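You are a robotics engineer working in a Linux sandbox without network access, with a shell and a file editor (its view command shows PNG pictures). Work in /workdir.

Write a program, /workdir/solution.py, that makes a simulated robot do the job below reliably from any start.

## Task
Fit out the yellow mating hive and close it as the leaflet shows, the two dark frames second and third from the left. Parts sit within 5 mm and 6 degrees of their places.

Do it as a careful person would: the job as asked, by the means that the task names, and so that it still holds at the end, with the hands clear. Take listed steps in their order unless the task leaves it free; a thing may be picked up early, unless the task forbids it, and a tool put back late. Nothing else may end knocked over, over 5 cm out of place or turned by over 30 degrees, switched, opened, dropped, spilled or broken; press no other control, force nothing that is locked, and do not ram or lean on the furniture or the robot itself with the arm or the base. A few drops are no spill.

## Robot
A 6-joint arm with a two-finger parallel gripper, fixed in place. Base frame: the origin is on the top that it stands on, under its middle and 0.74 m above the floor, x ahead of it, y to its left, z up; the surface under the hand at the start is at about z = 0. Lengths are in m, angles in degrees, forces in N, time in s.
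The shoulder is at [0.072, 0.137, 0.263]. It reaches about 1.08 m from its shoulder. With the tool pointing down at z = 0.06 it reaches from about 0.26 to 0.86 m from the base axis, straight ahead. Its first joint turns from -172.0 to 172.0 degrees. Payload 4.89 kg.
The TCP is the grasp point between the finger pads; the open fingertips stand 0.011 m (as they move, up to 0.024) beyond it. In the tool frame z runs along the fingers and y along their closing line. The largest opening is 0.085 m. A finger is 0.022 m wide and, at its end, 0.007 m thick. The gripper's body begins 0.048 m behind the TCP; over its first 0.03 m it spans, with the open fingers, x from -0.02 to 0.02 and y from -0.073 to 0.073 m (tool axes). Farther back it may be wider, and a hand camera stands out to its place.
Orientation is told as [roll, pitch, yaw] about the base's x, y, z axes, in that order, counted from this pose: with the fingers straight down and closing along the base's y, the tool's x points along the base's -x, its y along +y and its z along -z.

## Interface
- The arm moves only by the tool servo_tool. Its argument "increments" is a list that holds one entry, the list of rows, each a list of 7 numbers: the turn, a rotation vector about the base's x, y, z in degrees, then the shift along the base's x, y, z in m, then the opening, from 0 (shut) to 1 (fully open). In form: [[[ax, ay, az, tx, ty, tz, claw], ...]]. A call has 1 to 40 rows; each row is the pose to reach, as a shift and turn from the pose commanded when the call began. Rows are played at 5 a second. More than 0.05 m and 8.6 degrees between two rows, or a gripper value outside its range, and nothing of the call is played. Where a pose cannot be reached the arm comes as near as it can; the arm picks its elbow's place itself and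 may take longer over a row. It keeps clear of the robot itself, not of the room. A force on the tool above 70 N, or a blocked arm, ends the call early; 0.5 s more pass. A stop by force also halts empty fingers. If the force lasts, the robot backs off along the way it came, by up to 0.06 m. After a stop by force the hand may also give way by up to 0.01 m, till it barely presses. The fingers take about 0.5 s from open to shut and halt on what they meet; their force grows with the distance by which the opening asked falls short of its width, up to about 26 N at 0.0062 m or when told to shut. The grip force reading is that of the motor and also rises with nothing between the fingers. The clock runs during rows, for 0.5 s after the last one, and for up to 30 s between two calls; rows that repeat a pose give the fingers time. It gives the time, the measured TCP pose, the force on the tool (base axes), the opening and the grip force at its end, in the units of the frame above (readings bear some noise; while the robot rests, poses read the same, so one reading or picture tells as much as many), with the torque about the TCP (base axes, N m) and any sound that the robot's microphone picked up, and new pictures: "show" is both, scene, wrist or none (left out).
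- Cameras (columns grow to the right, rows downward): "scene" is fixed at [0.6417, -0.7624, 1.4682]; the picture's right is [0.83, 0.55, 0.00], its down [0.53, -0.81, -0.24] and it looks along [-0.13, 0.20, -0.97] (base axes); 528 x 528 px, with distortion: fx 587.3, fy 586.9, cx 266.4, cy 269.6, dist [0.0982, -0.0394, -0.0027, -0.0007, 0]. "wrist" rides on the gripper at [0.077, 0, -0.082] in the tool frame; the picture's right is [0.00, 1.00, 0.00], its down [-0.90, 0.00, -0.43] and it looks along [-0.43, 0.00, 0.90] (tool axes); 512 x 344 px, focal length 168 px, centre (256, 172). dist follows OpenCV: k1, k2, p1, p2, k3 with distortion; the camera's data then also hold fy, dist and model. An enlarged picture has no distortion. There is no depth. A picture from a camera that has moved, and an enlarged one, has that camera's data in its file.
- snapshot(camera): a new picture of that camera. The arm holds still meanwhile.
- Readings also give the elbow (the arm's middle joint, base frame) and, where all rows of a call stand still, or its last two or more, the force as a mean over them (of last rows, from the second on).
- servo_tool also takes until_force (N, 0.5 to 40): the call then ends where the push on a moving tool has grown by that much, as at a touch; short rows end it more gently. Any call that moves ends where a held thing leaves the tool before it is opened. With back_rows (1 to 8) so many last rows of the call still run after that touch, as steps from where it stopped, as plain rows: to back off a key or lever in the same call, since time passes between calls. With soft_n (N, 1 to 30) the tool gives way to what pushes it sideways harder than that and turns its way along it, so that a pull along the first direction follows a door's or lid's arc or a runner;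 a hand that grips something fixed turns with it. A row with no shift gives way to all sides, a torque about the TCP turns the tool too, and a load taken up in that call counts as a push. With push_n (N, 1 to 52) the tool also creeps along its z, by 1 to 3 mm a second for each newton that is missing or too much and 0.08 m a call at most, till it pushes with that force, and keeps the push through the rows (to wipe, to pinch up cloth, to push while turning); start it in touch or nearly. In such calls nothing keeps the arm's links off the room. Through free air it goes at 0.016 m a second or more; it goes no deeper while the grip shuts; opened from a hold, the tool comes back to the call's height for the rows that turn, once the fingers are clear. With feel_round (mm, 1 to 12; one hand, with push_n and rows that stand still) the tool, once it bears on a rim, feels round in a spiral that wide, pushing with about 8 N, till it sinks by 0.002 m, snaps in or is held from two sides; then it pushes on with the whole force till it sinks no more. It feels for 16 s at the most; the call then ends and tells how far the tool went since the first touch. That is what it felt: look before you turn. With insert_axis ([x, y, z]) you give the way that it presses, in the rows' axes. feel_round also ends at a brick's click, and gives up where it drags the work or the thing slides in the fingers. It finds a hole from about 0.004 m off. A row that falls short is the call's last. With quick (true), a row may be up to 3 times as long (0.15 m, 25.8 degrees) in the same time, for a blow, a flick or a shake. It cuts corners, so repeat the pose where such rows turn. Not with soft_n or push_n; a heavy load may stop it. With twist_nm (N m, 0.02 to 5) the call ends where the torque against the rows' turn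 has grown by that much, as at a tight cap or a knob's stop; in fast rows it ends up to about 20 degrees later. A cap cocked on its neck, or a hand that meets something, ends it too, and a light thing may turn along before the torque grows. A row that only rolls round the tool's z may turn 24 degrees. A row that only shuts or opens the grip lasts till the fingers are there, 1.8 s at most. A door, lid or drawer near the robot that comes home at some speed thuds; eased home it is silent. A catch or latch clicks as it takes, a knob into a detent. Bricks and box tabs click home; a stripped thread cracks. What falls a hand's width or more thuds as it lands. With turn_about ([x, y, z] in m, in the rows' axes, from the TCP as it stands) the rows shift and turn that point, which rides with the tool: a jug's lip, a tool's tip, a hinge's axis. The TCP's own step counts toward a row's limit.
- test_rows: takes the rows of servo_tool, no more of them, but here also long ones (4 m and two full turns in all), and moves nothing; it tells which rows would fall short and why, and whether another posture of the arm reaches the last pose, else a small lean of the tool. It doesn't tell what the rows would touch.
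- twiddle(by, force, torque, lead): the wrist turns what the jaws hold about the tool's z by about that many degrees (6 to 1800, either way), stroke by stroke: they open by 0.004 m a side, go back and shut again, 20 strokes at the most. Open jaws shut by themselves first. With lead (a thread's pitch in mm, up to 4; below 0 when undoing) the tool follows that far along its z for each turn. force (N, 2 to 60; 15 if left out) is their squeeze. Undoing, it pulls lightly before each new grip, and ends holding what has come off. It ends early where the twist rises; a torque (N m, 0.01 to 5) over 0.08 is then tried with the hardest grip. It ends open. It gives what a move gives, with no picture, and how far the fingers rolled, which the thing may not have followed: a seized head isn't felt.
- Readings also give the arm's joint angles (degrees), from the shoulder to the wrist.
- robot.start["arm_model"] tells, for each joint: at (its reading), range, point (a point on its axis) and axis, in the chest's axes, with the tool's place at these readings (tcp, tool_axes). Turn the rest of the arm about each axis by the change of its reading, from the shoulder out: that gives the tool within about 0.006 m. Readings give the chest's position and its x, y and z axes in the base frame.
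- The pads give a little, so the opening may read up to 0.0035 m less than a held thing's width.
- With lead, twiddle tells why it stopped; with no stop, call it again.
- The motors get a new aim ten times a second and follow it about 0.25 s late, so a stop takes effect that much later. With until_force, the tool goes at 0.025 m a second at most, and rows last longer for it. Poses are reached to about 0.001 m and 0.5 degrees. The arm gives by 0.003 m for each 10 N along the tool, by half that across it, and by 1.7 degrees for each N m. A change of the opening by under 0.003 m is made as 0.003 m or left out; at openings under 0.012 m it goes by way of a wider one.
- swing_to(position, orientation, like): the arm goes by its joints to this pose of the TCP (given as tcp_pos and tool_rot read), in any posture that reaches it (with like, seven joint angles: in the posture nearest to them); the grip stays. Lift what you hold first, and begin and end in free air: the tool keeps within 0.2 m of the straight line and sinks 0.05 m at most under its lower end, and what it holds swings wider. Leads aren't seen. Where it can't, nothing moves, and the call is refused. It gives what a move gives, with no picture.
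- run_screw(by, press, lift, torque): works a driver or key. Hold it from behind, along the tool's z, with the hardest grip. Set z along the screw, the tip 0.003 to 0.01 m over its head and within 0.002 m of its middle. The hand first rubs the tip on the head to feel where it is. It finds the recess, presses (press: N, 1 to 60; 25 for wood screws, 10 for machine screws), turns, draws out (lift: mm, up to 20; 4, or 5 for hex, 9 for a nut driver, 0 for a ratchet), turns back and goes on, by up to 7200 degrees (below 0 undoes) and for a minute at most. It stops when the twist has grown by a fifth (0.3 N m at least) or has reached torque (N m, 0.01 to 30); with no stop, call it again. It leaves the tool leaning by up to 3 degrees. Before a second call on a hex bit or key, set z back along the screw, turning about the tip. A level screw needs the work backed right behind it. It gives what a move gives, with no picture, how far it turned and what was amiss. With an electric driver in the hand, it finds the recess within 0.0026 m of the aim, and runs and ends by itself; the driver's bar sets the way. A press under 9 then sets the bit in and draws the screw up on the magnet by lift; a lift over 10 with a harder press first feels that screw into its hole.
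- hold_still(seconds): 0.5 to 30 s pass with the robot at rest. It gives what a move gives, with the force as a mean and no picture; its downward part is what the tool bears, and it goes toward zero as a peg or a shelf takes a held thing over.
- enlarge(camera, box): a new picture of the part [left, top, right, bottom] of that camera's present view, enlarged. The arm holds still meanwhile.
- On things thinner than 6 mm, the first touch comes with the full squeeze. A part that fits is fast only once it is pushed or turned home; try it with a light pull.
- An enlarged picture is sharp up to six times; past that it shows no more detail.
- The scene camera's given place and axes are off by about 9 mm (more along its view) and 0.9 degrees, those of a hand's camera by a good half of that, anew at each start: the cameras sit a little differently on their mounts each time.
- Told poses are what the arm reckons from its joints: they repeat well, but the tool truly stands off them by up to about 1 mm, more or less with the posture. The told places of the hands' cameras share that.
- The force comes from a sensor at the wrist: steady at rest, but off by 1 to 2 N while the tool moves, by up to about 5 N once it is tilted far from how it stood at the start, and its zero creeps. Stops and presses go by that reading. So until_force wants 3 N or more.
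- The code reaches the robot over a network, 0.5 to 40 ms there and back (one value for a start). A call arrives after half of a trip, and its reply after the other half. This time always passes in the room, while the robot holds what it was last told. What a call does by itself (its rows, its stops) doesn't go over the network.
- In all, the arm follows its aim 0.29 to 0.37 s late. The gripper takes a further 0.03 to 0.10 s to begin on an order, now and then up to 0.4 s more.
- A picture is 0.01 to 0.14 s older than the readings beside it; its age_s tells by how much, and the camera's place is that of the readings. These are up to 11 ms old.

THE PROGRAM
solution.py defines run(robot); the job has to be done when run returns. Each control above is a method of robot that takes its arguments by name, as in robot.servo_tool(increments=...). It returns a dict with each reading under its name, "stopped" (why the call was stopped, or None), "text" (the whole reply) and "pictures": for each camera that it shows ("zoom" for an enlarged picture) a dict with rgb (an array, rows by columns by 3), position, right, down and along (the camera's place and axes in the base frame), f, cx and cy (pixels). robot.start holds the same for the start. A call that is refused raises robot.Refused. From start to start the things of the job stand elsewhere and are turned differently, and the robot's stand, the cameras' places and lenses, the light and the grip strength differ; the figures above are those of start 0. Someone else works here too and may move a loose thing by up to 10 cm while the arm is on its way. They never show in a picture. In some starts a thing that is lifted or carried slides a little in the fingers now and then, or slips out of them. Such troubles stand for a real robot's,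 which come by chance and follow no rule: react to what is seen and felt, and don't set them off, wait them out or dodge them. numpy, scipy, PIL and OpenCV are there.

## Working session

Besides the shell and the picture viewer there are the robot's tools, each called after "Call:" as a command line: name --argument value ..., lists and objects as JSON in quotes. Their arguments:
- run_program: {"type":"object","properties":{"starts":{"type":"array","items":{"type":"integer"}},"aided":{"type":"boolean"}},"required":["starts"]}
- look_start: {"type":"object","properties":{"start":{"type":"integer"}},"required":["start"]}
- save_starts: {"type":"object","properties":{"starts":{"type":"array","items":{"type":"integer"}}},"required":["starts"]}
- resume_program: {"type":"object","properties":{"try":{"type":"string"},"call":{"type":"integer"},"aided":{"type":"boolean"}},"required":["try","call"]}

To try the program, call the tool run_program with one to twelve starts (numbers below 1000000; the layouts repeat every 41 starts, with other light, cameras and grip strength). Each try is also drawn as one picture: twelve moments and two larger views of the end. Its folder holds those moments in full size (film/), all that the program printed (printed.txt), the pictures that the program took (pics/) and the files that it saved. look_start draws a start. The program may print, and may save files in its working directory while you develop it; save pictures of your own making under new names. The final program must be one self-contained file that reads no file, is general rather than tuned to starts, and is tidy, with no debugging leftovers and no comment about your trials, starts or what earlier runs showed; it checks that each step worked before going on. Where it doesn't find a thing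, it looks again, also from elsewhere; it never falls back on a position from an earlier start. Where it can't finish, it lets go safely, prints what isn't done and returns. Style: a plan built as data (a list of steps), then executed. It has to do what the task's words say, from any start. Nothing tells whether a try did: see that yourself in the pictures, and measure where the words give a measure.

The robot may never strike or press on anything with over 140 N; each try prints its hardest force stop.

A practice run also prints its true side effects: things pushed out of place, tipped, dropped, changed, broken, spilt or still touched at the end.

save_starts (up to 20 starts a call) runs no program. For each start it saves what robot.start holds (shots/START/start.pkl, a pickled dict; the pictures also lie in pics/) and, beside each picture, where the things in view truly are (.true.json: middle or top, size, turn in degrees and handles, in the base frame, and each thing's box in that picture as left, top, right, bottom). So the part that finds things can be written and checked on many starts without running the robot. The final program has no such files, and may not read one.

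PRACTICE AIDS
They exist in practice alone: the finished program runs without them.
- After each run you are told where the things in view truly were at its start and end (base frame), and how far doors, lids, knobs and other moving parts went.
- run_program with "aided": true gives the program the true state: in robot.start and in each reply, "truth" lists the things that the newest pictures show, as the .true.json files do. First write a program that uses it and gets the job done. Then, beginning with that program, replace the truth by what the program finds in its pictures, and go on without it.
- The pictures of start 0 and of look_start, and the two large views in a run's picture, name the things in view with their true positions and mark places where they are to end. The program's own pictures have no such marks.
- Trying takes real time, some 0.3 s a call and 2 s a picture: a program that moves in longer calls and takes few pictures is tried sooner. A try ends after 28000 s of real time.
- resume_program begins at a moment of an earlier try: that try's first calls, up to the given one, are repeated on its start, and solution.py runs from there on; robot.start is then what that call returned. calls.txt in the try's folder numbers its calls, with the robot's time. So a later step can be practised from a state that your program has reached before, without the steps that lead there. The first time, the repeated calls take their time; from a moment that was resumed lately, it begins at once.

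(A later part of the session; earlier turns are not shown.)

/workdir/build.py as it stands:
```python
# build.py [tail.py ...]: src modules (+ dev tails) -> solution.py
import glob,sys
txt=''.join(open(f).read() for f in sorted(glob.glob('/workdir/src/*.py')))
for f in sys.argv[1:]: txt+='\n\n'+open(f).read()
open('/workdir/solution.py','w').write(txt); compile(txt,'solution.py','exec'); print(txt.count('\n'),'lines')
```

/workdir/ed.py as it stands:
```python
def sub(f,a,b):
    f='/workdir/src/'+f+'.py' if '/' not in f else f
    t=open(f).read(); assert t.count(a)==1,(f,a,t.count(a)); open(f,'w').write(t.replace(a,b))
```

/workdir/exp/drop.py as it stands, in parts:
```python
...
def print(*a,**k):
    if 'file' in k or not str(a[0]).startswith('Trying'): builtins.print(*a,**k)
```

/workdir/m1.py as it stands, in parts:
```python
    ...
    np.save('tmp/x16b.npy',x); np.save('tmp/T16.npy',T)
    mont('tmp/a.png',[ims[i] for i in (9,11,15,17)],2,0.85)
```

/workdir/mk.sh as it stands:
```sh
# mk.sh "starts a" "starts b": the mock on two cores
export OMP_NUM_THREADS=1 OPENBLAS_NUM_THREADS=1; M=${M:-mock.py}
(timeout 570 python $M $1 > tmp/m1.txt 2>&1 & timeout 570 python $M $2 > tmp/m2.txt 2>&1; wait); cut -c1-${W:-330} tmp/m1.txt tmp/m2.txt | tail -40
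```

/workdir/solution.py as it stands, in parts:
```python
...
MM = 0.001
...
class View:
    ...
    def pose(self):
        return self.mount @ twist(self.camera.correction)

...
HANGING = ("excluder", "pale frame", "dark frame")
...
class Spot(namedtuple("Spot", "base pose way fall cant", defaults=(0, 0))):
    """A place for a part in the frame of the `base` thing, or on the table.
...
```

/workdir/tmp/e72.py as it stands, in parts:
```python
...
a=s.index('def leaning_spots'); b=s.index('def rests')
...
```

```bash
cd /workdir && cat > tmp/e81.py <<'EOF'
from ed import sub
sub('l_hands','''        if not stopped or arm.pose[2, 3] - tools[-1][2, 3] < 0.003:
''','''        leeway = 0.003 + (spot.fall * MM - drop if spot.base is None else 0)
        if not stopped or arm.pose[2, 3] - tools[-1][2, 3] < leeway:
''')
sub('k_choose','[Spot(None, home, [(0, 0, 100)], 4) for home','[Spot(None, home, [(0, 0, 100)], 6) for home')
EOF
PYTHONPATH=. python tmp/e81.py && python build.py && awk 'length>120' src/*.py; python -m pyflakes solution.py 2>&1 | head; awk '/transfer excluder to None REST cost 4.0/{f=1} f' runs/042_start133/log.txt | grep -E 'recognise excl|transfer|TROUBLE|let_go' | cut -c1-200 | head -10;  awk '/DROP dark frame m/{f=1} f' runs/042_start133/log.txt | grep -vE 'pic ' | cut -c1-190 | sed -n 18,40p
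```

```text
2018 lines
python3.13: No module named pyflakes
 220   578  1234  transfer excluder to None REST cost 4.0 lean 2,54 width 12.0 open 26.0 rise 110 drop 0 grip [-24.8 63.0 88.0] 10s
 222   592  1253  recognise excluder [84] True q [1.40] [330 47 3] err[-0.5 -0.1 -0.8] dyaw -1.0 tilt 87.6/87.0 0s
 231   626  1313  > let_go 
 251   667  1371  recognise excluder [92, 93] True q [0.83 0.83 0.49 0.49] [311 -224 67] err[-13.5 -15.9 4.1] dyaw 0.0 tilt 27.8/0.0 0s
 251   667  1389  TROUBLE no way was found to take the excluder
 268   714  1453  recognise excluder [100, 101] True q [0.74 1.46 1.46 1.46] [324 -208 61] err[-0.5 -0.1 -1.5] dyaw 0.5 tilt 0.0/0.0 2s
 272   722  1463  recognise excluder [102, 103] True q [1.44] [324 -208 62] err[-0.3 -0.2 -0.8] dyaw 0.6 tilt 0.1/0.0 0s
 272   722  1464  transfer excluder to hive final cost 6.3 lean 11,12 width 12.0 open 17.0 rise 110 drop 4 grip [0.0 -3.5 110.4] 1s
 275   731  1477  recognise excluder [104] True q [1.50] [324 -209 62] err[-0.2 -1.1 -0.8] dyaw 0.5 tilt 0.1/0.0 0s
 283   759  1532  > let_go 
 312   824  1643  recognise pale frame [114, 115, 116] True q [1.30 1.32] [402 -123 60] err[-0.3 -0.9 0.4] dyaw 0.1 tilt 0.0/0.0 0s
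 312   824  1644  recognise dark frame [114, 115, 116] True q [1.20] [373 -157 60] err[-0.3 -1.6 0.0] dyaw 0.3 tilt 0.2/0.0 0s
 312   824  1644  > locate dark frame
 313   826  1648    servo 7 [45 113 -84]  z 247.9 F [0.6 0.4 0.4] w 0.0 g 34 
 315   831  1656    servo 19 [-51 89 -0]  z 247.4 F [1.0 1.8 -1.2] w 0.0 g 34 
 316   831  1669  recognise dark frame [117, 118] True q [0.31 1.30 1.29 1.27] [491 -219 97] err[-0.7 -0.3 -1.5] dyaw -0.2 tilt 0.1/0.0 13s
 317   846  1692    servo 4 [-1 0 36]  z 283.7 F [1.0 2.4 -1.2] w 0.0 g 34 
 319   851  1701    servo 22 [132 -34 -8]  z 274.7 F [0.8 -0.1 -0.2] w 0.0 g 34 
 320   851  1702  recognise dark frame [119, 120] True q [1.05 1.05] [492 -220 96] err[-0.5 -0.5 -2.2] dyaw -0.2 tilt 0.0/0.0 0s
 320   851  1702  transfer dark frame to hive final cost 0.4 lean 12,11 width 16.0 open 40.0 rise 110 drop 0 grip [-0.0 2.9 101.4] 0s
 320   851  1702  > take dark frame
 321   855  1708    servo 17 [-97 2 -58]  z 216.7 F [1.0 1.7 -0.2] w 40.0 g 0 
 322   855  1708  recognise dark frame [121] True q [1.88] [492 -219 96] err[-0.1 -0.1 -2.2] dyaw -0.0 tilt 0.0/0.0 0s
 323   860  1714    servo 17 [14 2 -63] {'until_force': 4.0} z 154.0 F [0.6 1.6 0.2] w 40.0 g 0 
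 324   861  1718    servo 3 [0 0 0]  z 154.1 F [0.5 2.0 0.2] w 16.1 g 42 
 325   867  1728    servo 27 [0 0 110] {'until_force': 12} z 263.6 F [1.0 1.7 -1.3] w 16.1 g 41 
 325   867  1728  > set_down 
 325   867  1728  > line_up 
 326   870  1733    servo 11 [152 123 -39]  z 224.6 F [0.3 1.6 -0.6] w 0.0 g 34 STOP stopped in row 11: the held thing left the tool; the commanded pose is now the measured one
 326   870  1733  TROUBLE the arm was stopped on its way (stopped in row 11: the held thing left the tool; the commanded pose is now the measured one)
 326   870  1733  > recover 
 326   870  1733  > look_hive_over 
 326   870  1733  > locate hive
```

```bash
cd /workdir && cat > tmp/e82.py <<'EOF'
from ed import sub
sub('j_find','(24 if thing.name in HANGING else 8)','(40 if thing.name in HANGING else 8)')
EOF
PYTHONPATH=. python tmp/e82.py && python build.py && cat > unused.py <<'EOF'
import ast,re,collections
src=open('solution.py').read(); T=ast.parse(src)
loads=collections.Counter(n.id for n in ast.walk(T) if isinstance(n,ast.Name) and isinstance(n.ctx,ast.Load))
attrs=collections.Counter(n.attr for n in ast.walk(T) if isinstance(n,ast.Attribute) and isinstance(n.ctx,ast.Load))
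for n in T.body:
    names=[n.name] if isinstance(n,(ast.FunctionDef,ast.ClassDef)) else [a.asname or a.name for a in n.names] if isinstance(n,(ast.Import,ast.ImportFrom)) else [x.id for t in getattr(n,'targets',[]) for x in ast.walk(t) if isinstance(x,ast.Name)]
    for x in names:
        if not loads[x]: print('unused global',x)
    if isinstance(n,ast.ClassDef):
        for m in n.body:
            if isinstance(m,ast.FunctionDef) and not attrs[m.name] and not m.name.startswith('__'): print('unused method',m.name)
for n in ast.walk(T):
    if isinstance(n,ast.Attribute) and isinstance(n.ctx,ast.Store) and not attrs[n.attr]: print('unused attr',n.attr)
    if isinstance(n,ast.FunctionDef):
        L={x.id for x in ast.walk(n) if isinstance(x,ast.Name) and isinstance(x.ctx,ast.Load)}
        for x in {x.id for x in ast.walk(n) if isinstance(x,ast.Name) and isinstance(x.ctx,ast.Store)}|{a.arg for a in n.args.args}:
            if x not in L and x not in('_','self'): print('unused local',n.name,x)
import builtins
defined={x.id for x in ast.walk(T) if isinstance(x,ast.Name) and isinstance(x.ctx,ast.Store)}|{x.name for x in ast.walk(T) if isinstance(x,(ast.FunctionDef,ast.ClassDef,ast.ExceptHandler))}|{x.arg for x in ast.walk(T) if isinstance(x,ast.arg)}|{a.asname or a.name for n in T.body if isinstance(n,(ast.Import,ast.ImportFrom)) for a in n.names}
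print('undefined',[x for x in loads if x not in defined and not hasattr(builtins,x)])
EOF
python unused.py; W=250 bash mk.sh "0" "18"; cat t60.py
```

```text
2018 lines
unused local search score
undefined []
0: L(0,0,-12) ent* 6.5(5,59,o12) exc 4.0(11,11,o7,d4) dar 3.6(31,31,o7) pal 4.2(0,0,o12,d4) pal 4.9(31,31,o12) OK robot 700s calls 222 pics 116 cpu 33s
18: L(90,80,-8) ent* 4.9(8,45,o4) exc 3.0(11,11,o7,d4) pal 4.2(0,0,o12,d4) L(-78,-92,8) OK robot 728s calls 230 pics 120 cpu 37s
# compact verdict: worst true offset of each part in the hive frame, from the last picture's truth
from dv import *
import dv
G={'entrance slide':[(-35,-77.5,38)],'feeder':[(90,0,62)],'candy block':[(90,26,63),(90,-26,63)],'excluder':[(56.1,0,65)],'dark frame':[(-66,0,68),(-35,0,68)],'pale frame':[(-97.1,0,68),(-3.9,0,68),(27.1,0,68)],'crown board':[(0,0,124)],'cork':[(90,0,124)],'queen cage':[(-50.6,0,106)],'roof':[(0,0,131)]}
for run in sys.argv[1:]:
    L=runlog(run)[0]; tr=L[-1]['truth']; H=tpose(tr['hive'][0]); worst=[]
    for n,gs in G.items():
        for g in gs:
            ts=tr.get(n,[]); d=[np.linalg.norm(apply(inverse(H),t['centre'])*1e3-g) for t in ts]
            t=ts[int(np.argmin(d))]; yaw=abs((t['yaw']-tr['hive'][0]['yaw']+90)%180-90)*(n not in('cork','queen cage'))
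            worst.append((round(min(d),1),n,round(yaw),t['tilt']))
    print(run,'OK' if max(worst)[0]<5 and max(max(w[2:]) for w in worst)<6 else 'BAD',sorted(worst)[::-1][:2],'angle',max((max(w[2:]),w[1]) for w in worst)); dv._runs.clear()
```

Call:
run_program --starts '[164,172,182,166,187,190]' --aided false

```text
start 164: the program ran to its end; ended at 879 s after 344 calls; force stops 0; side effects: none; picture: runs/043_start164/film.png
truly, at the start (base frame, m): mating hive body middle [0.46, -0.33, 0.059], turned 0.0 degrees; pale wax frame middle [0.035, -0.322, 0.06], turned -5.0 degrees; dark comb frame middle [0.215, -0.337, 0.06], turned -5.0 degrees; dark comb frame middle [0.08, -0.326, 0.06], turned -5.0 degrees; pale wax frame middle [0.17, -0.334, 0.06], turned -5.0 degrees; pale wax frame middle [0.26, -0.341, 0.06], turned -5.0 degrees; bee candy block middle [0.842, -0.551, 0.053], turned 50.0 degrees; bee candy block middle [0.85, -0.267, 0.053], turned 89.0 degrees; entrance slide middle [0.859, -0.48, 0.014], turned 33.0 degrees; hive feeder middle [0.665, -0.348, 0.056], turned -157.0 degrees; queen excluder middle [0.125, -0.33, 0.057], turned -5.0 degrees; crown board middle [0.643, -0.524, 0.019], turned -161.0 degrees; queen cage middle [0.745, -0.295, 0.037], turned 34.0 degrees; feed hole cork middle [0.915, -0.357, 0.019], turned 179.0 degrees; hive roof middle [0.132, -0.506, 0.039], turned -5.0 degrees; mating hive leaflet middle [0.421, 0.024, 0.133], turned -12.0 degrees
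truly, at the end (base frame, m): mating hive body middle [0.463, -0.33, 0.059], turned 0.0 degrees; pale wax frame middle [0.49, -0.311, 0.068], turned 0.0 degrees; dark comb frame middle [0.396, -0.312, 0.068], turned 0.0 degrees; dark comb frame middle [0.428, -0.312, 0.068], turned 0.0 degrees; pale wax frame middle [0.458, -0.31, 0.068], turned 0.0 degrees; pale wax frame middle [0.366, -0.312, 0.068], turned 1.0 degrees; entrance slide middle [0.428, -0.39, 0.039], turned 0.0 degrees; queen excluder middle [0.52, -0.312, 0.065], turned 0.0 degrees; crown board middle [0.464, -0.311, 0.124], turned 0.0 degrees; queen cage middle [0.414, -0.311, 0.106], turned 31.0 degrees; feed hole cork middle [0.554, -0.311, 0.124], turned -130.0 degrees; hive roof middle [0.463, -0.31, 0.131], turned 0.0 degrees
The hive is fitted out and closed.

start 172: the program ran to its end; ended at 939 s after 378 calls; force stops 0; side effects: none; picture: runs/043_start172/film.png
truly, at the start (base frame, m): mating hive body middle [0.478, -0.341, 0.059], turned 0.0 degrees; pale wax frame middle [0.033, -0.33, 0.06], turned 0.0 degrees; dark comb frame middle [0.213, -0.33, 0.06], turned 0.0 degrees; dark comb frame middle [0.078, -0.33, 0.06], turned 0.0 degrees; pale wax frame middle [0.168, -0.33, 0.06], turned 0.0 degrees; pale wax frame middle [0.258, -0.33, 0.06], turned 0.0 degrees; bee candy block middle [0.753, -0.422, 0.053], turned -172.0 degrees; bee candy block middle [0.754, -0.301, 0.053], turned 34.0 degrees; entrance slide middle [0.796, -0.379, 0.024], turned -9.0 degrees; hive feeder middle [0.67, -0.369, 0.056], turned 161.0 degrees; queen excluder middle [0.123, -0.33, 0.057], turned 0.0 degrees; crown board middle [0.775, -0.518, 0.019], turned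 0.0 degrees; queen cage middle [0.81, -0.3, 0.039], turned 0.0 degrees; feed hole cork middle [0.974, -0.343, 0.011], turned -54.0 degrees; hive roof middle [0.239, -0.511, 0.039], turned 1.0 degrees; mating hive leaflet middle [0.414, 0.042, 0.133], turned 1.0 degrees
truly, at the end (base frame, m): mating hive body middle [0.48, -0.341, 0.059], turned 0.0 degrees; entrance slide middle [0.446, -0.4, 0.038], turned 0.0 degrees; hive roof middle [0.48, -0.322, 0.131], turned 0.0 degrees
The hive is fitted out and closed.

start 182: the program ran to its end; ended at 936 s after 375 calls; force stops 0; side effects: none; picture: runs/043_start182/film.png
truly, at the start (base frame, m): mating hive body middle [0.605, -0.1, 0.059], turned -85.0 degrees; pale wax frame middle [0.206, -0.329, 0.06], turned 44.0 degrees; dark comb frame middle [0.336, -0.204, 0.06], turned 44.0 degrees; dark comb frame middle [0.239, -0.298, 0.06], turned 44.0 degrees; pale wax frame middle [0.304, -0.235, 0.06], turned 44.0 degrees; pale wax frame middle [0.369, -0.173, 0.06], turned 44.0 degrees; bee candy block middle [0.771, 0.107, 0.053], turned -135.0 degrees; bee candy block middle [0.735, 0.192, 0.053], turned 94.0 degrees; entrance slide middle [0.786, 0.294, 0.014], turned 57.0 degrees; hive feeder middle [0.696, 0.093, 0.056], turned -119.0 degrees; queen excluder middle [0.271, -0.267, 0.057], turned 44.0 degrees; crown board middle [0.879, 0.076, 0.019], turned 45.0 degrees; queen cage middle [0.813, 0.231, 0.037], turned 160.0 degrees; feed hole cork middle [0.603, 0.249, 0.011], turned -3.0 degrees; hive roof middle [0.382, -0.403, 0.039], turned 53.0 degrees; blue t-shirt middle [0.553, 0.587, 0.037], its own corners (two of the hem, then the upper outer ends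) [[0.595, 0.607, 0.005], [0.559, 0.565, 0.005], [0.496, 0.504, 0.005], [0.548, 0.656, 0.005]], the middle of its top edge [0.53, 0.567, 0.061], 19% lying open
truly, at the end (base frame, m): mating hive body middle [0.605, -0.104, 0.059], turned -85.0 degrees; entrance slide middle [0.542, -0.073, 0.039], turned -85.0 degrees; hive roof middle [0.622, -0.103, 0.131], turned 95.0 degrees
The hive is fitted out and closed.

start 166: the program ran to its end; ended at 932 s after 362 calls; force stops 0; side effects: none; picture: runs/043_start166/film.png
truly, at the start (base frame, m): mating hive body middle [0.674, -0.031, 0.059], turned 31.0 degrees; pale wax frame middle [0.292, -0.245, 0.06], turned 45.0 degrees; dark comb frame middle [0.419, -0.118, 0.06], turned 45.0 degrees; dark comb frame middle [0.324, -0.214, 0.06], turned 45.0 degrees; pale wax frame middle [0.387, -0.15, 0.06], turned 45.0 degrees; pale wax frame middle [0.451, -0.086, 0.06], turned 45.0 degrees; bee candy block middle [0.813, 0.242, 0.053], turned 176.0 degrees; bee candy block middle [0.861, 0.202, 0.053], turned 110.0 degrees; entrance slide middle [0.903, 0.256, 0.032], turned 45.0 degrees; hive feeder middle [0.742, 0.198, 0.056], turned 45.0 degrees; queen excluder middle [0.356, -0.182, 0.057], turned 45.0 degrees; crown board middle [0.95, 0.146, 0.019], turned 45.0 degrees; queen cage middle [0.754, 0.267, 0.037], turned 82.0 degrees; feed hole cork middle [0.684, 0.365, 0.011], turned -84.0 degrees; hive roof middle [0.498, -0.305, 0.039], turned -131.0 degrees; blue t-shirt middle [0.623, 0.657, 0.037], its own corners (two of the hem, then the upper outer ends) [[0.665, 0.678, 0.005], [0.63, 0.636, 0.005], [0.567, 0.574, 0.005], [0.619, 0.726, 0.005]], the middle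 of its top edge [0.601, 0.638, 0.061], 19% lying open
truly, at the end (base frame, m): mating hive body middle [0.675, -0.03, 0.059], turned 31.0 degrees; entrance slide middle [0.675, -0.099, 0.038], turned 31.0 degrees; hive roof middle [0.666, -0.015, 0.131], turned -149.0 degrees
The hive is fitted out and closed.

start 187: the program ran to its end; ended at 1090 s after 415 calls; force stops 0; side effects: none; picture: runs/043_start187/film.png
truly, at the start (base frame, m): mating hive body middle [0.637, -0.046, 0.059], turned -49.0 degrees; pale wax frame middle [0.254, -0.28, 0.06], turned 44.0 degrees; dark comb frame middle [0.382, -0.153, 0.06], turned 44.0 degrees; dark comb frame middle [0.286, -0.248, 0.06], turned 44.0 degrees; pale wax frame middle [0.35, -0.185, 0.06], turned 44.0 degrees; pale wax frame middle [0.414, -0.122, 0.06], turned 44.0 degrees; bee candy block middle [0.68, 0.198, 0.053], turned 14.0 degrees; bee candy block middle [0.85, 0.266, 0.053], turned 56.0 degrees; entrance slide middle [0.886, 0.221, 0.025], turned -54.0 degrees; hive feeder middle [0.742, 0.117, 0.056], turned -133.0 degrees; queen excluder middle [0.318, -0.216, 0.057], turned 44.0 degrees; crown board middle [0.913, 0.102, 0.019], turned 44.0 degrees; queen cage middle [0.844, 0.158, 0.037], turned 55.0 degrees; feed hole cork middle [0.906, 0.391, 0.011], turned 66.0 degrees; hive roof middle [0.391, -0.389, 0.039], turned -122.0 degrees; mating hive leaflet middle [0.318, 0.297, 0.133], turned 39.0 degrees
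truly, at the end (base frame, m): mating hive body middle [0.639, -0.048, 0.059], turned -49.0 degrees; pale wax frame middle [0.649, -0.033, 0.068], turned 131.0 degrees; dark comb frame middle [0.609, 0.014, 0.068], turned 131.0 degrees; dark comb frame middle [0.63, -0.008, 0.068], turned 131.0 degrees; pale wax frame middle [0.59, 0.038, 0.068], turned -49.0 degrees; pale wax frame middle [0.67, -0.056, 0.068], turned 131.0 degrees; entrance slide middle [0.571, -0.061, 0.038], turned -49.0 degrees; queen excluder middle [0.69, -0.079, 0.065], turned 131.0 degrees; crown board middle [0.653, -0.036, 0.124], turned -49.0 degrees; queen cage middle [0.621, 0.003, 0.106], turned 10.0 degrees; feed hole cork middle [0.711, -0.104, 0.124], turned 86.0 degrees; hive roof middle [0.653, -0.037, 0.131], turned -49.0 degrees
Trying again: the arm was stopped on its way (stopped in row 17: the held thing left the tool; the commanded pose is now the measured one).
Trying again: the pale frame did not come up.
The hive is fitted out and closed.

start 190: the program ran to its end; ended at 828 s after 331 calls; force stops 0; side effects: none; picture: runs/043_start190/film.png
truly, at the start (base frame, m): mating hive body middle [0.639, -0.044, 0.059], turned -47.0 degrees; pale wax frame middle [0.253, -0.275, 0.06], turned 45.0 degrees; dark comb frame middle [0.379, -0.147, 0.06], turned 45.0 degrees; dark comb frame middle [0.285, -0.243, 0.06], turned 45.0 degrees; pale wax frame middle [0.348, -0.179, 0.06], turned 45.0 degrees; pale wax frame middle [0.411, -0.115, 0.06], turned 45.0 degrees; bee candy block middle [0.767, 0.248, 0.053], turned -46.0 degrees; bee candy block middle [0.819, 0.16, 0.053], turned -98.0 degrees; entrance slide middle [0.894,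 0.225, 0.032], turned 44.0 degrees; hive feeder middle [0.732, 0.169, 0.056], turned 44.0 degrees; queen excluder middle [0.316, -0.211, 0.057], turned 45.0 degrees; crown board middle [0.911, 0.093, 0.019], turned 42.0 degrees; queen cage middle [0.831, 0.276, 0.037], turned 107.0 degrees; feed hole cork middle [0.747, 0.337, 0.011], turned -134.0 degrees; hive roof middle [0.456, -0.318, 0.039], turned 45.0 degrees; mating hive leaflet middle [0.304, 0.287, 0.133], turned 38.0 degrees
truly, at the end (base frame, m): mating hive body middle [0.639, -0.043, 0.059], turned -47.0 degrees; pale wax frame middle [0.65, -0.026, 0.068], turned 133.0 degrees; dark comb frame middle [0.607, 0.018, 0.068], turned 133.0 degrees; dark comb frame middle [0.629, -0.004, 0.068], turned 133.0 degrees; pale wax frame middle [0.671, -0.05, 0.068], turned 133.0 degrees; pale wax frame middle [0.587, 0.04, 0.068], turned 133.0 degrees; entrance slide middle [0.571, -0.058, 0.038], turned -47.0 degrees; queen excluder middle [0.691, -0.072, 0.065], turned 133.0 degrees; crown board middle [0.653, -0.03, 0.124], turned -47.0 degrees; queen cage middle [0.618, 0.006, 0.106], turned 40.0 degrees; feed hole cork middle [0.715, -0.096, 0.124], turned -157.0 degrees; hive roof middle [0.651, -0.029, 0.131], turned 133.0 degrees
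The hive is fitted out and closed.
```

```bash
cd /workdir && cp solution.py tmp/solution_043.py && cp -r src tmp/src_043 && ls runs/043_start187 runs/043_start187/film && ls runs/043_start187/pics | tail -8 && ls runs/043_start187/pics | wc -l && sed -n '1,6p;300,312p' runs/043_start187/calls.txt | cut -c1-220; cat runs/043_start187/pics/$(ls runs/043_start187/pics | grep json | tail -1)
```

```text
runs/043_start187:
calls.txt
film
film.png
pics
printed.txt
solution.py

runs/043_start187/film:
00_0s.png
01_54s.png
02_96s.png
03_130s.png
04_181s.png
05_258s.png
06_331s.png
07_464s.png
08_574s.png
09_717s.png
10_990s.png
11_1090s.png
451_wrist.json
451_wrist.png
456_wrist.json
456_wrist.png
457_zoom.json
457_zoom.png
463_wrist.json
463_wrist.png
294
1 2.7 s servo_tool
2 4.9 s servo_tool
3 4.9 s snapshot
4 7.2 s servo_tool
5 7.2 s snapshot
6 9.7 s servo_tool
300 813.9 s enlarge
301 818.0 s servo_tool
302 819.6 s servo_tool
303 825.4 s servo_tool
304 830.7 s servo_tool
305 830.7 s enlarge
306 830.8 s enlarge
307 841.0 s servo_tool
308 842.0 s servo_tool
309 844.4 s servo_tool
310 845.6 s servo_tool
311 849.2 s servo_tool
312 849.2 s enlarge
{"position": [0.6033, 0.0226, 0.3172], "right": [0.7574, 0.6529, 0.0019], "down": [0.5871, -0.6823, 0.4357], "along": [0.2859, -0.3289, -0.9], "f": 168.2, "cx": 256.0, "cy": 172.0, "age_s": 0.028}
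```

View /workdir/runs/043_start182/film.png

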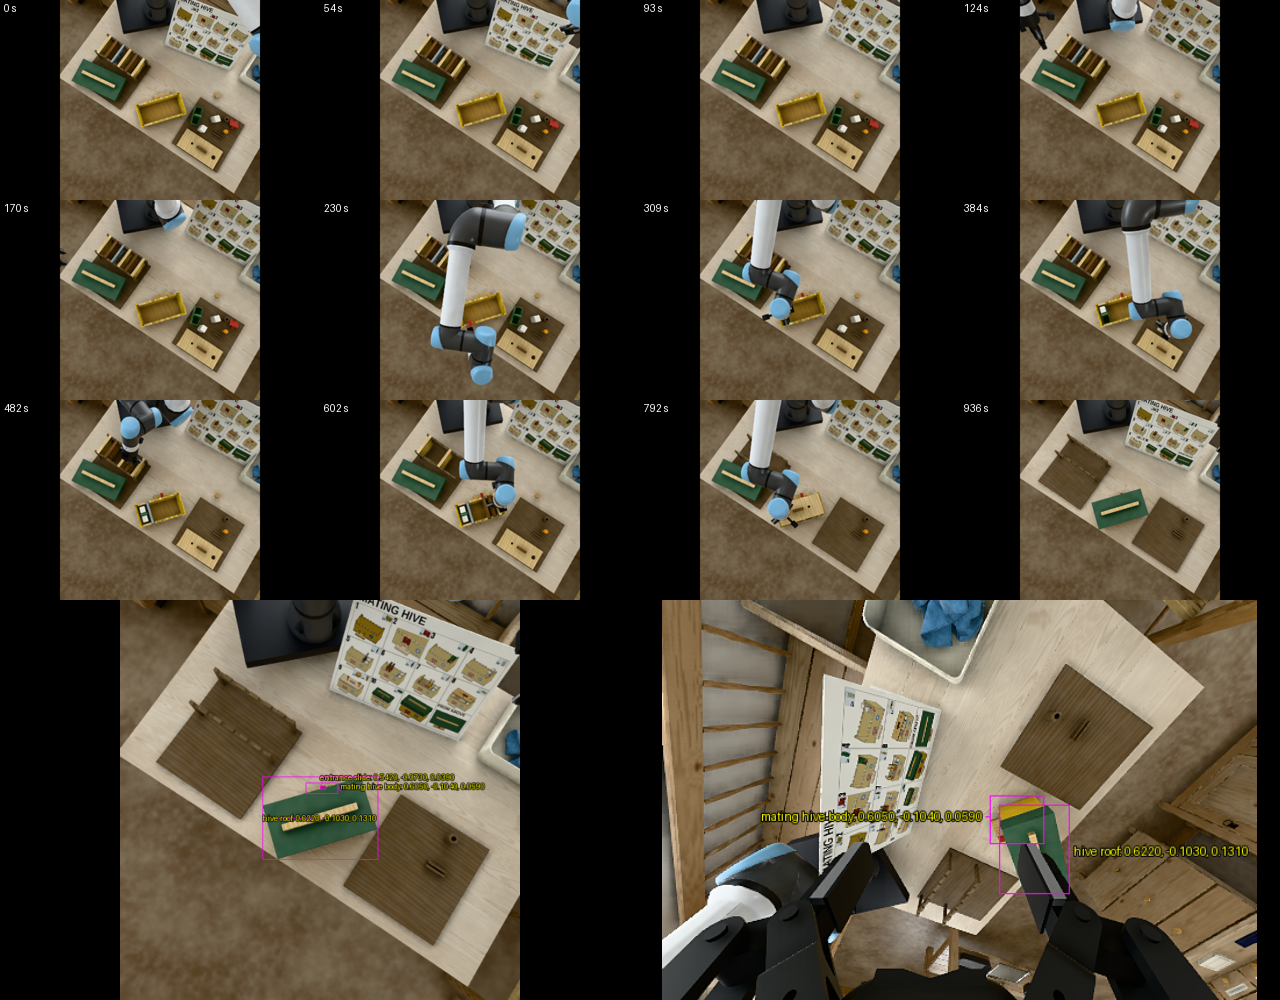

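```bash
cd /workdir && cat > inner.py <<'EOF'
# inner.py RUN... : the hive's inside before the crown board, and the crown board before the roof
import sys,glob,os,cv2,numpy as np
rows=[]
for r in sys.argv[1:]:
    r,_,k=r.partition(':'); k=int(k or 4)
    P=sorted((int(os.path.basename(f).split('_')[0]),f) for f in glob.glob(f'runs/{r}/pics/*.png') if 'scene' not in f)
    pairs=[i+1 for i in range(len(P)-1) if P[i+1][0]==P[i][0]+1]
    ims=[]
    for i in (pairs[-k-1]+1,pairs[-k],pairs[-2]+1,pairs[-1]):
        im=cv2.resize(cv2.imread(P[i][1]),(448,301),interpolation=cv2.INTER_AREA); cv2.putText(im,f'{r[4:]} #{P[i][0]}',(4,16),0,0.55,(255,0,255),2); ims.append(im)
    rows.append(np.hstack(ims))
cv2.imwrite('tmp/a.png',np.vstack(rows))
EOF
python inner.py 043_start164 043_start172 043_start182 043_start166 043_start187 043_start190
```

```text
(no output)
```

View /workdir/tmp/a.png

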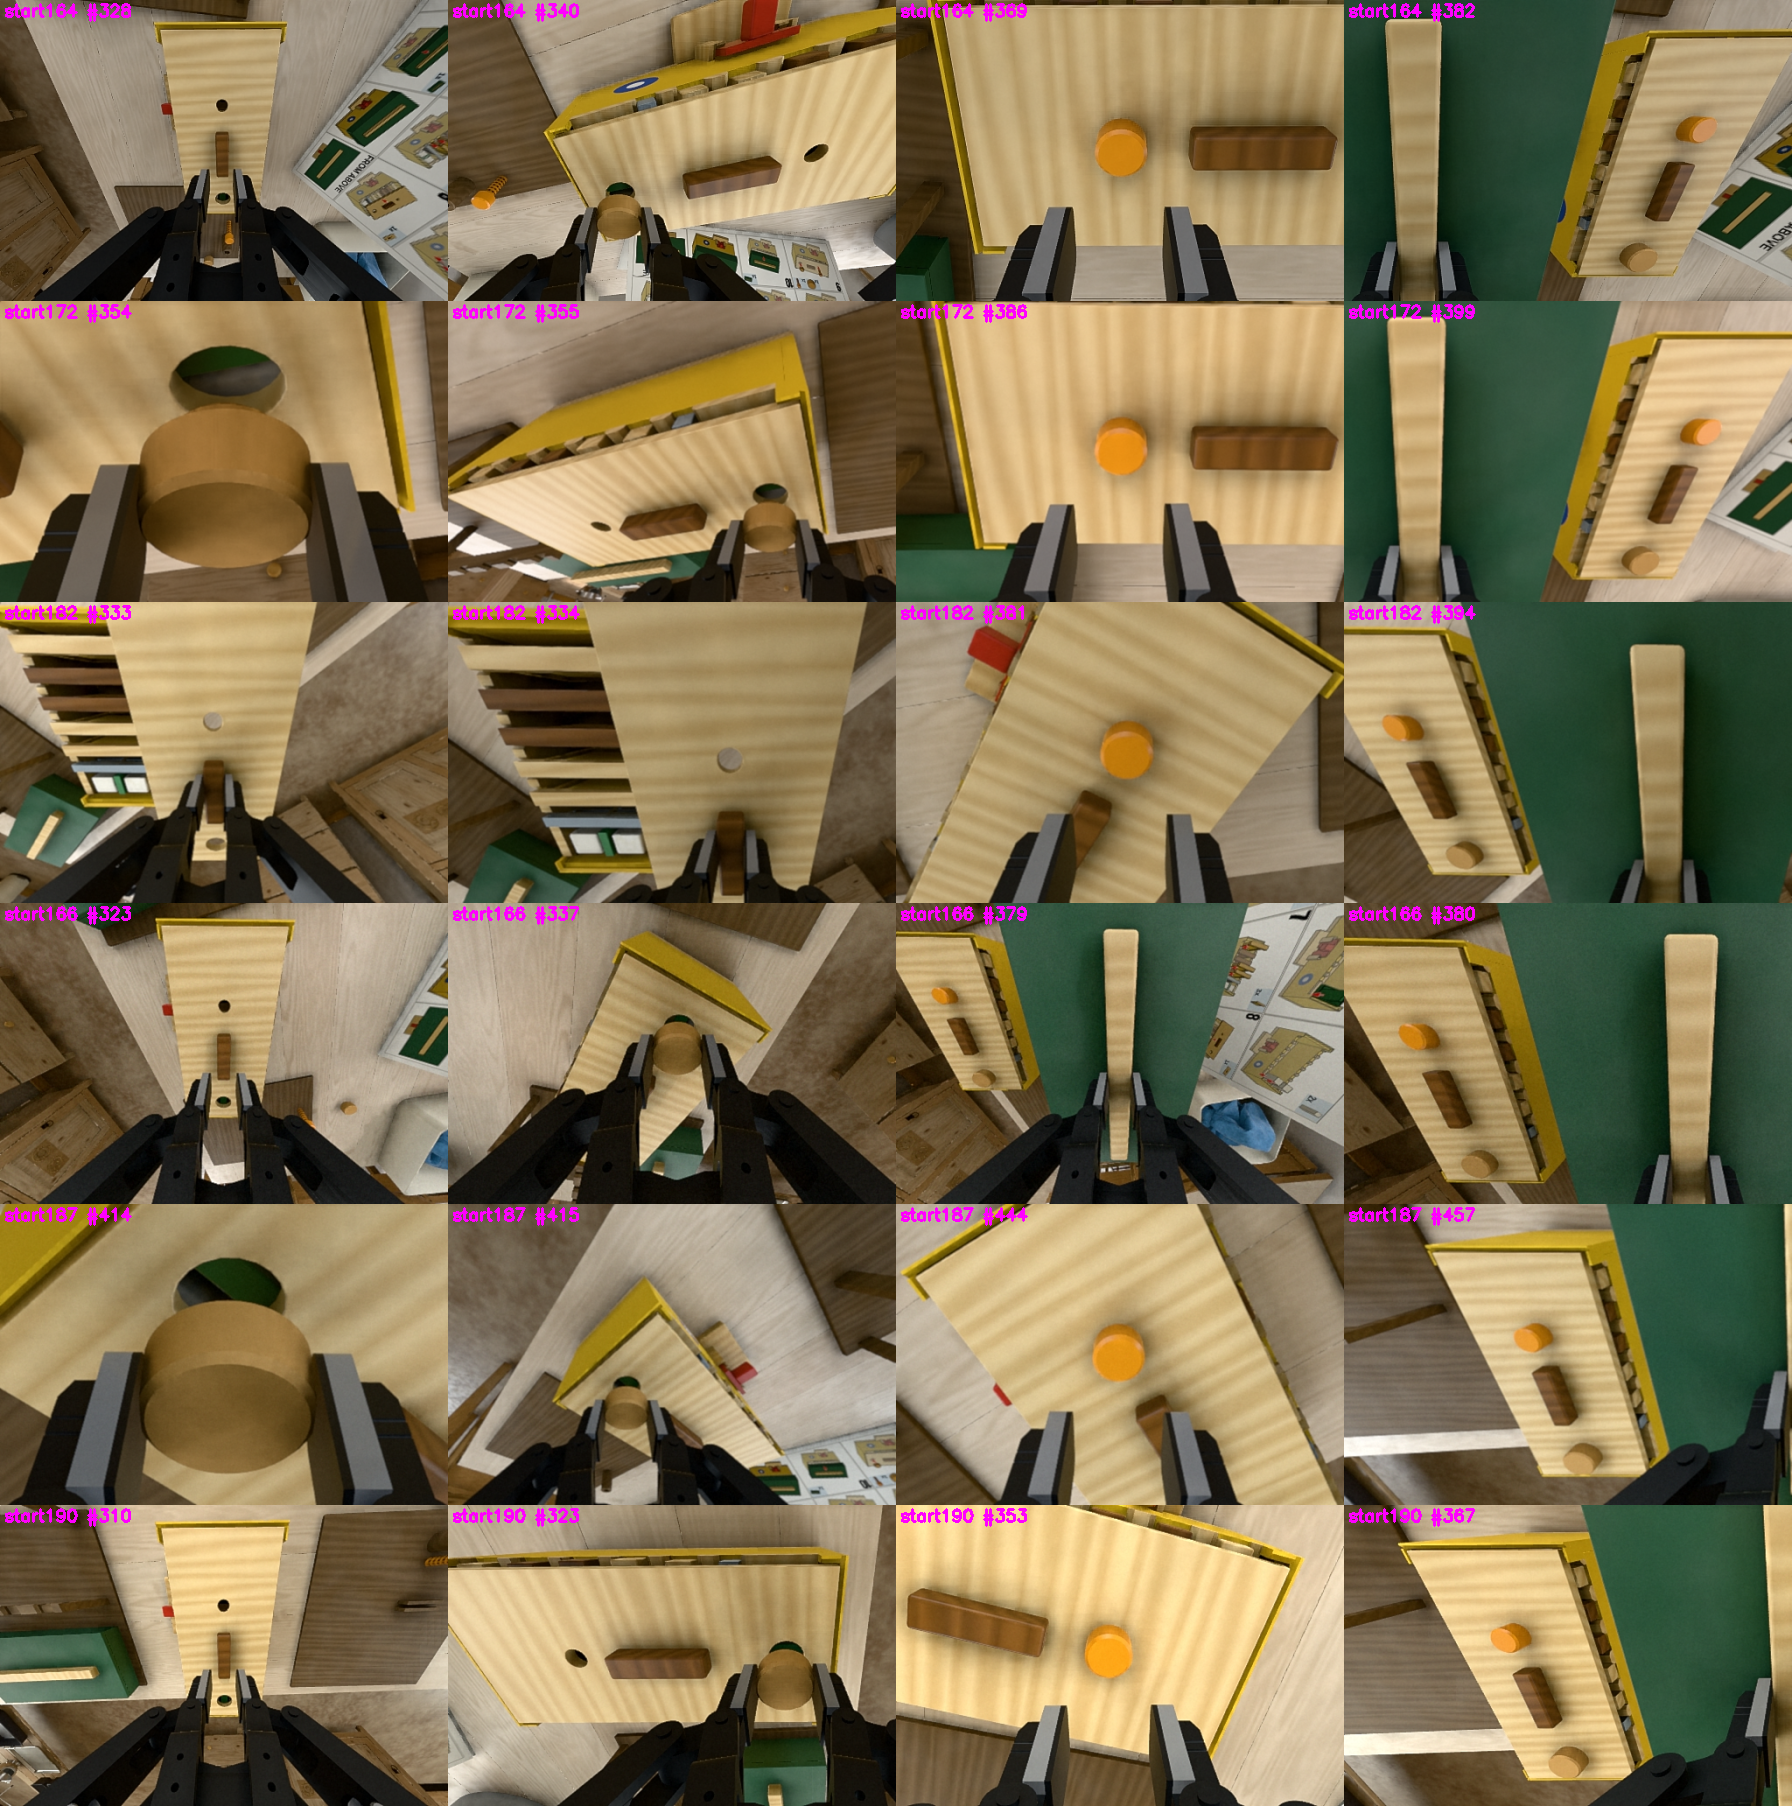

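```bash
cd /workdir && cat > inner.py <<'EOF'
# inner.py RUN... : the hive's inside before the crown board, and the crown board before the roof
import sys,glob,os,cv2,numpy as np
rows=[]
for r in sys.argv[1:]:
    P=sorted((int(os.path.basename(f).split('_')[0]),f) for f in glob.glob(f'runs/{r}/pics/*.png') if 'scene' not in f)
    pairs=[i+1 for i in range(len(P)-1) if P[i+1][0]==P[i][0]+1]
    def pale(i):
        h=cv2.cvtColor(cv2.imread(P[i][1]),cv2.COLOR_BGR2HSV)[10:160,200:312]
        return ((h[...,0]>13)&(h[...,0]<26)&(h[...,1]>55)&(h[...,1]<160)&(h[...,2]>120)).mean()
    k=next(n for n,i in enumerate(pairs) if n>=10 and 'wrist' in P[i-1][1] and pale(i-1)>0.85)
    ims=[]
    for i in (pairs[k-1],pairs[k-1]+1,pairs[k],pairs[-1]):
        im=cv2.resize(cv2.imread(P[i][1]),(448,301),interpolation=cv2.INTER_AREA); cv2.putText(im,f'{r[4:]} #{P[i][0]}',(4,16),0,0.55,(255,0,255),2); ims.append(im)
    rows.append(np.hstack(ims))
cv2.imwrite('tmp/a.png',np.vstack(rows))
EOF
python inner.py 043_start164 043_start172 043_start182 043_start166 043_start187 043_start190
```

```text
(no output)
```

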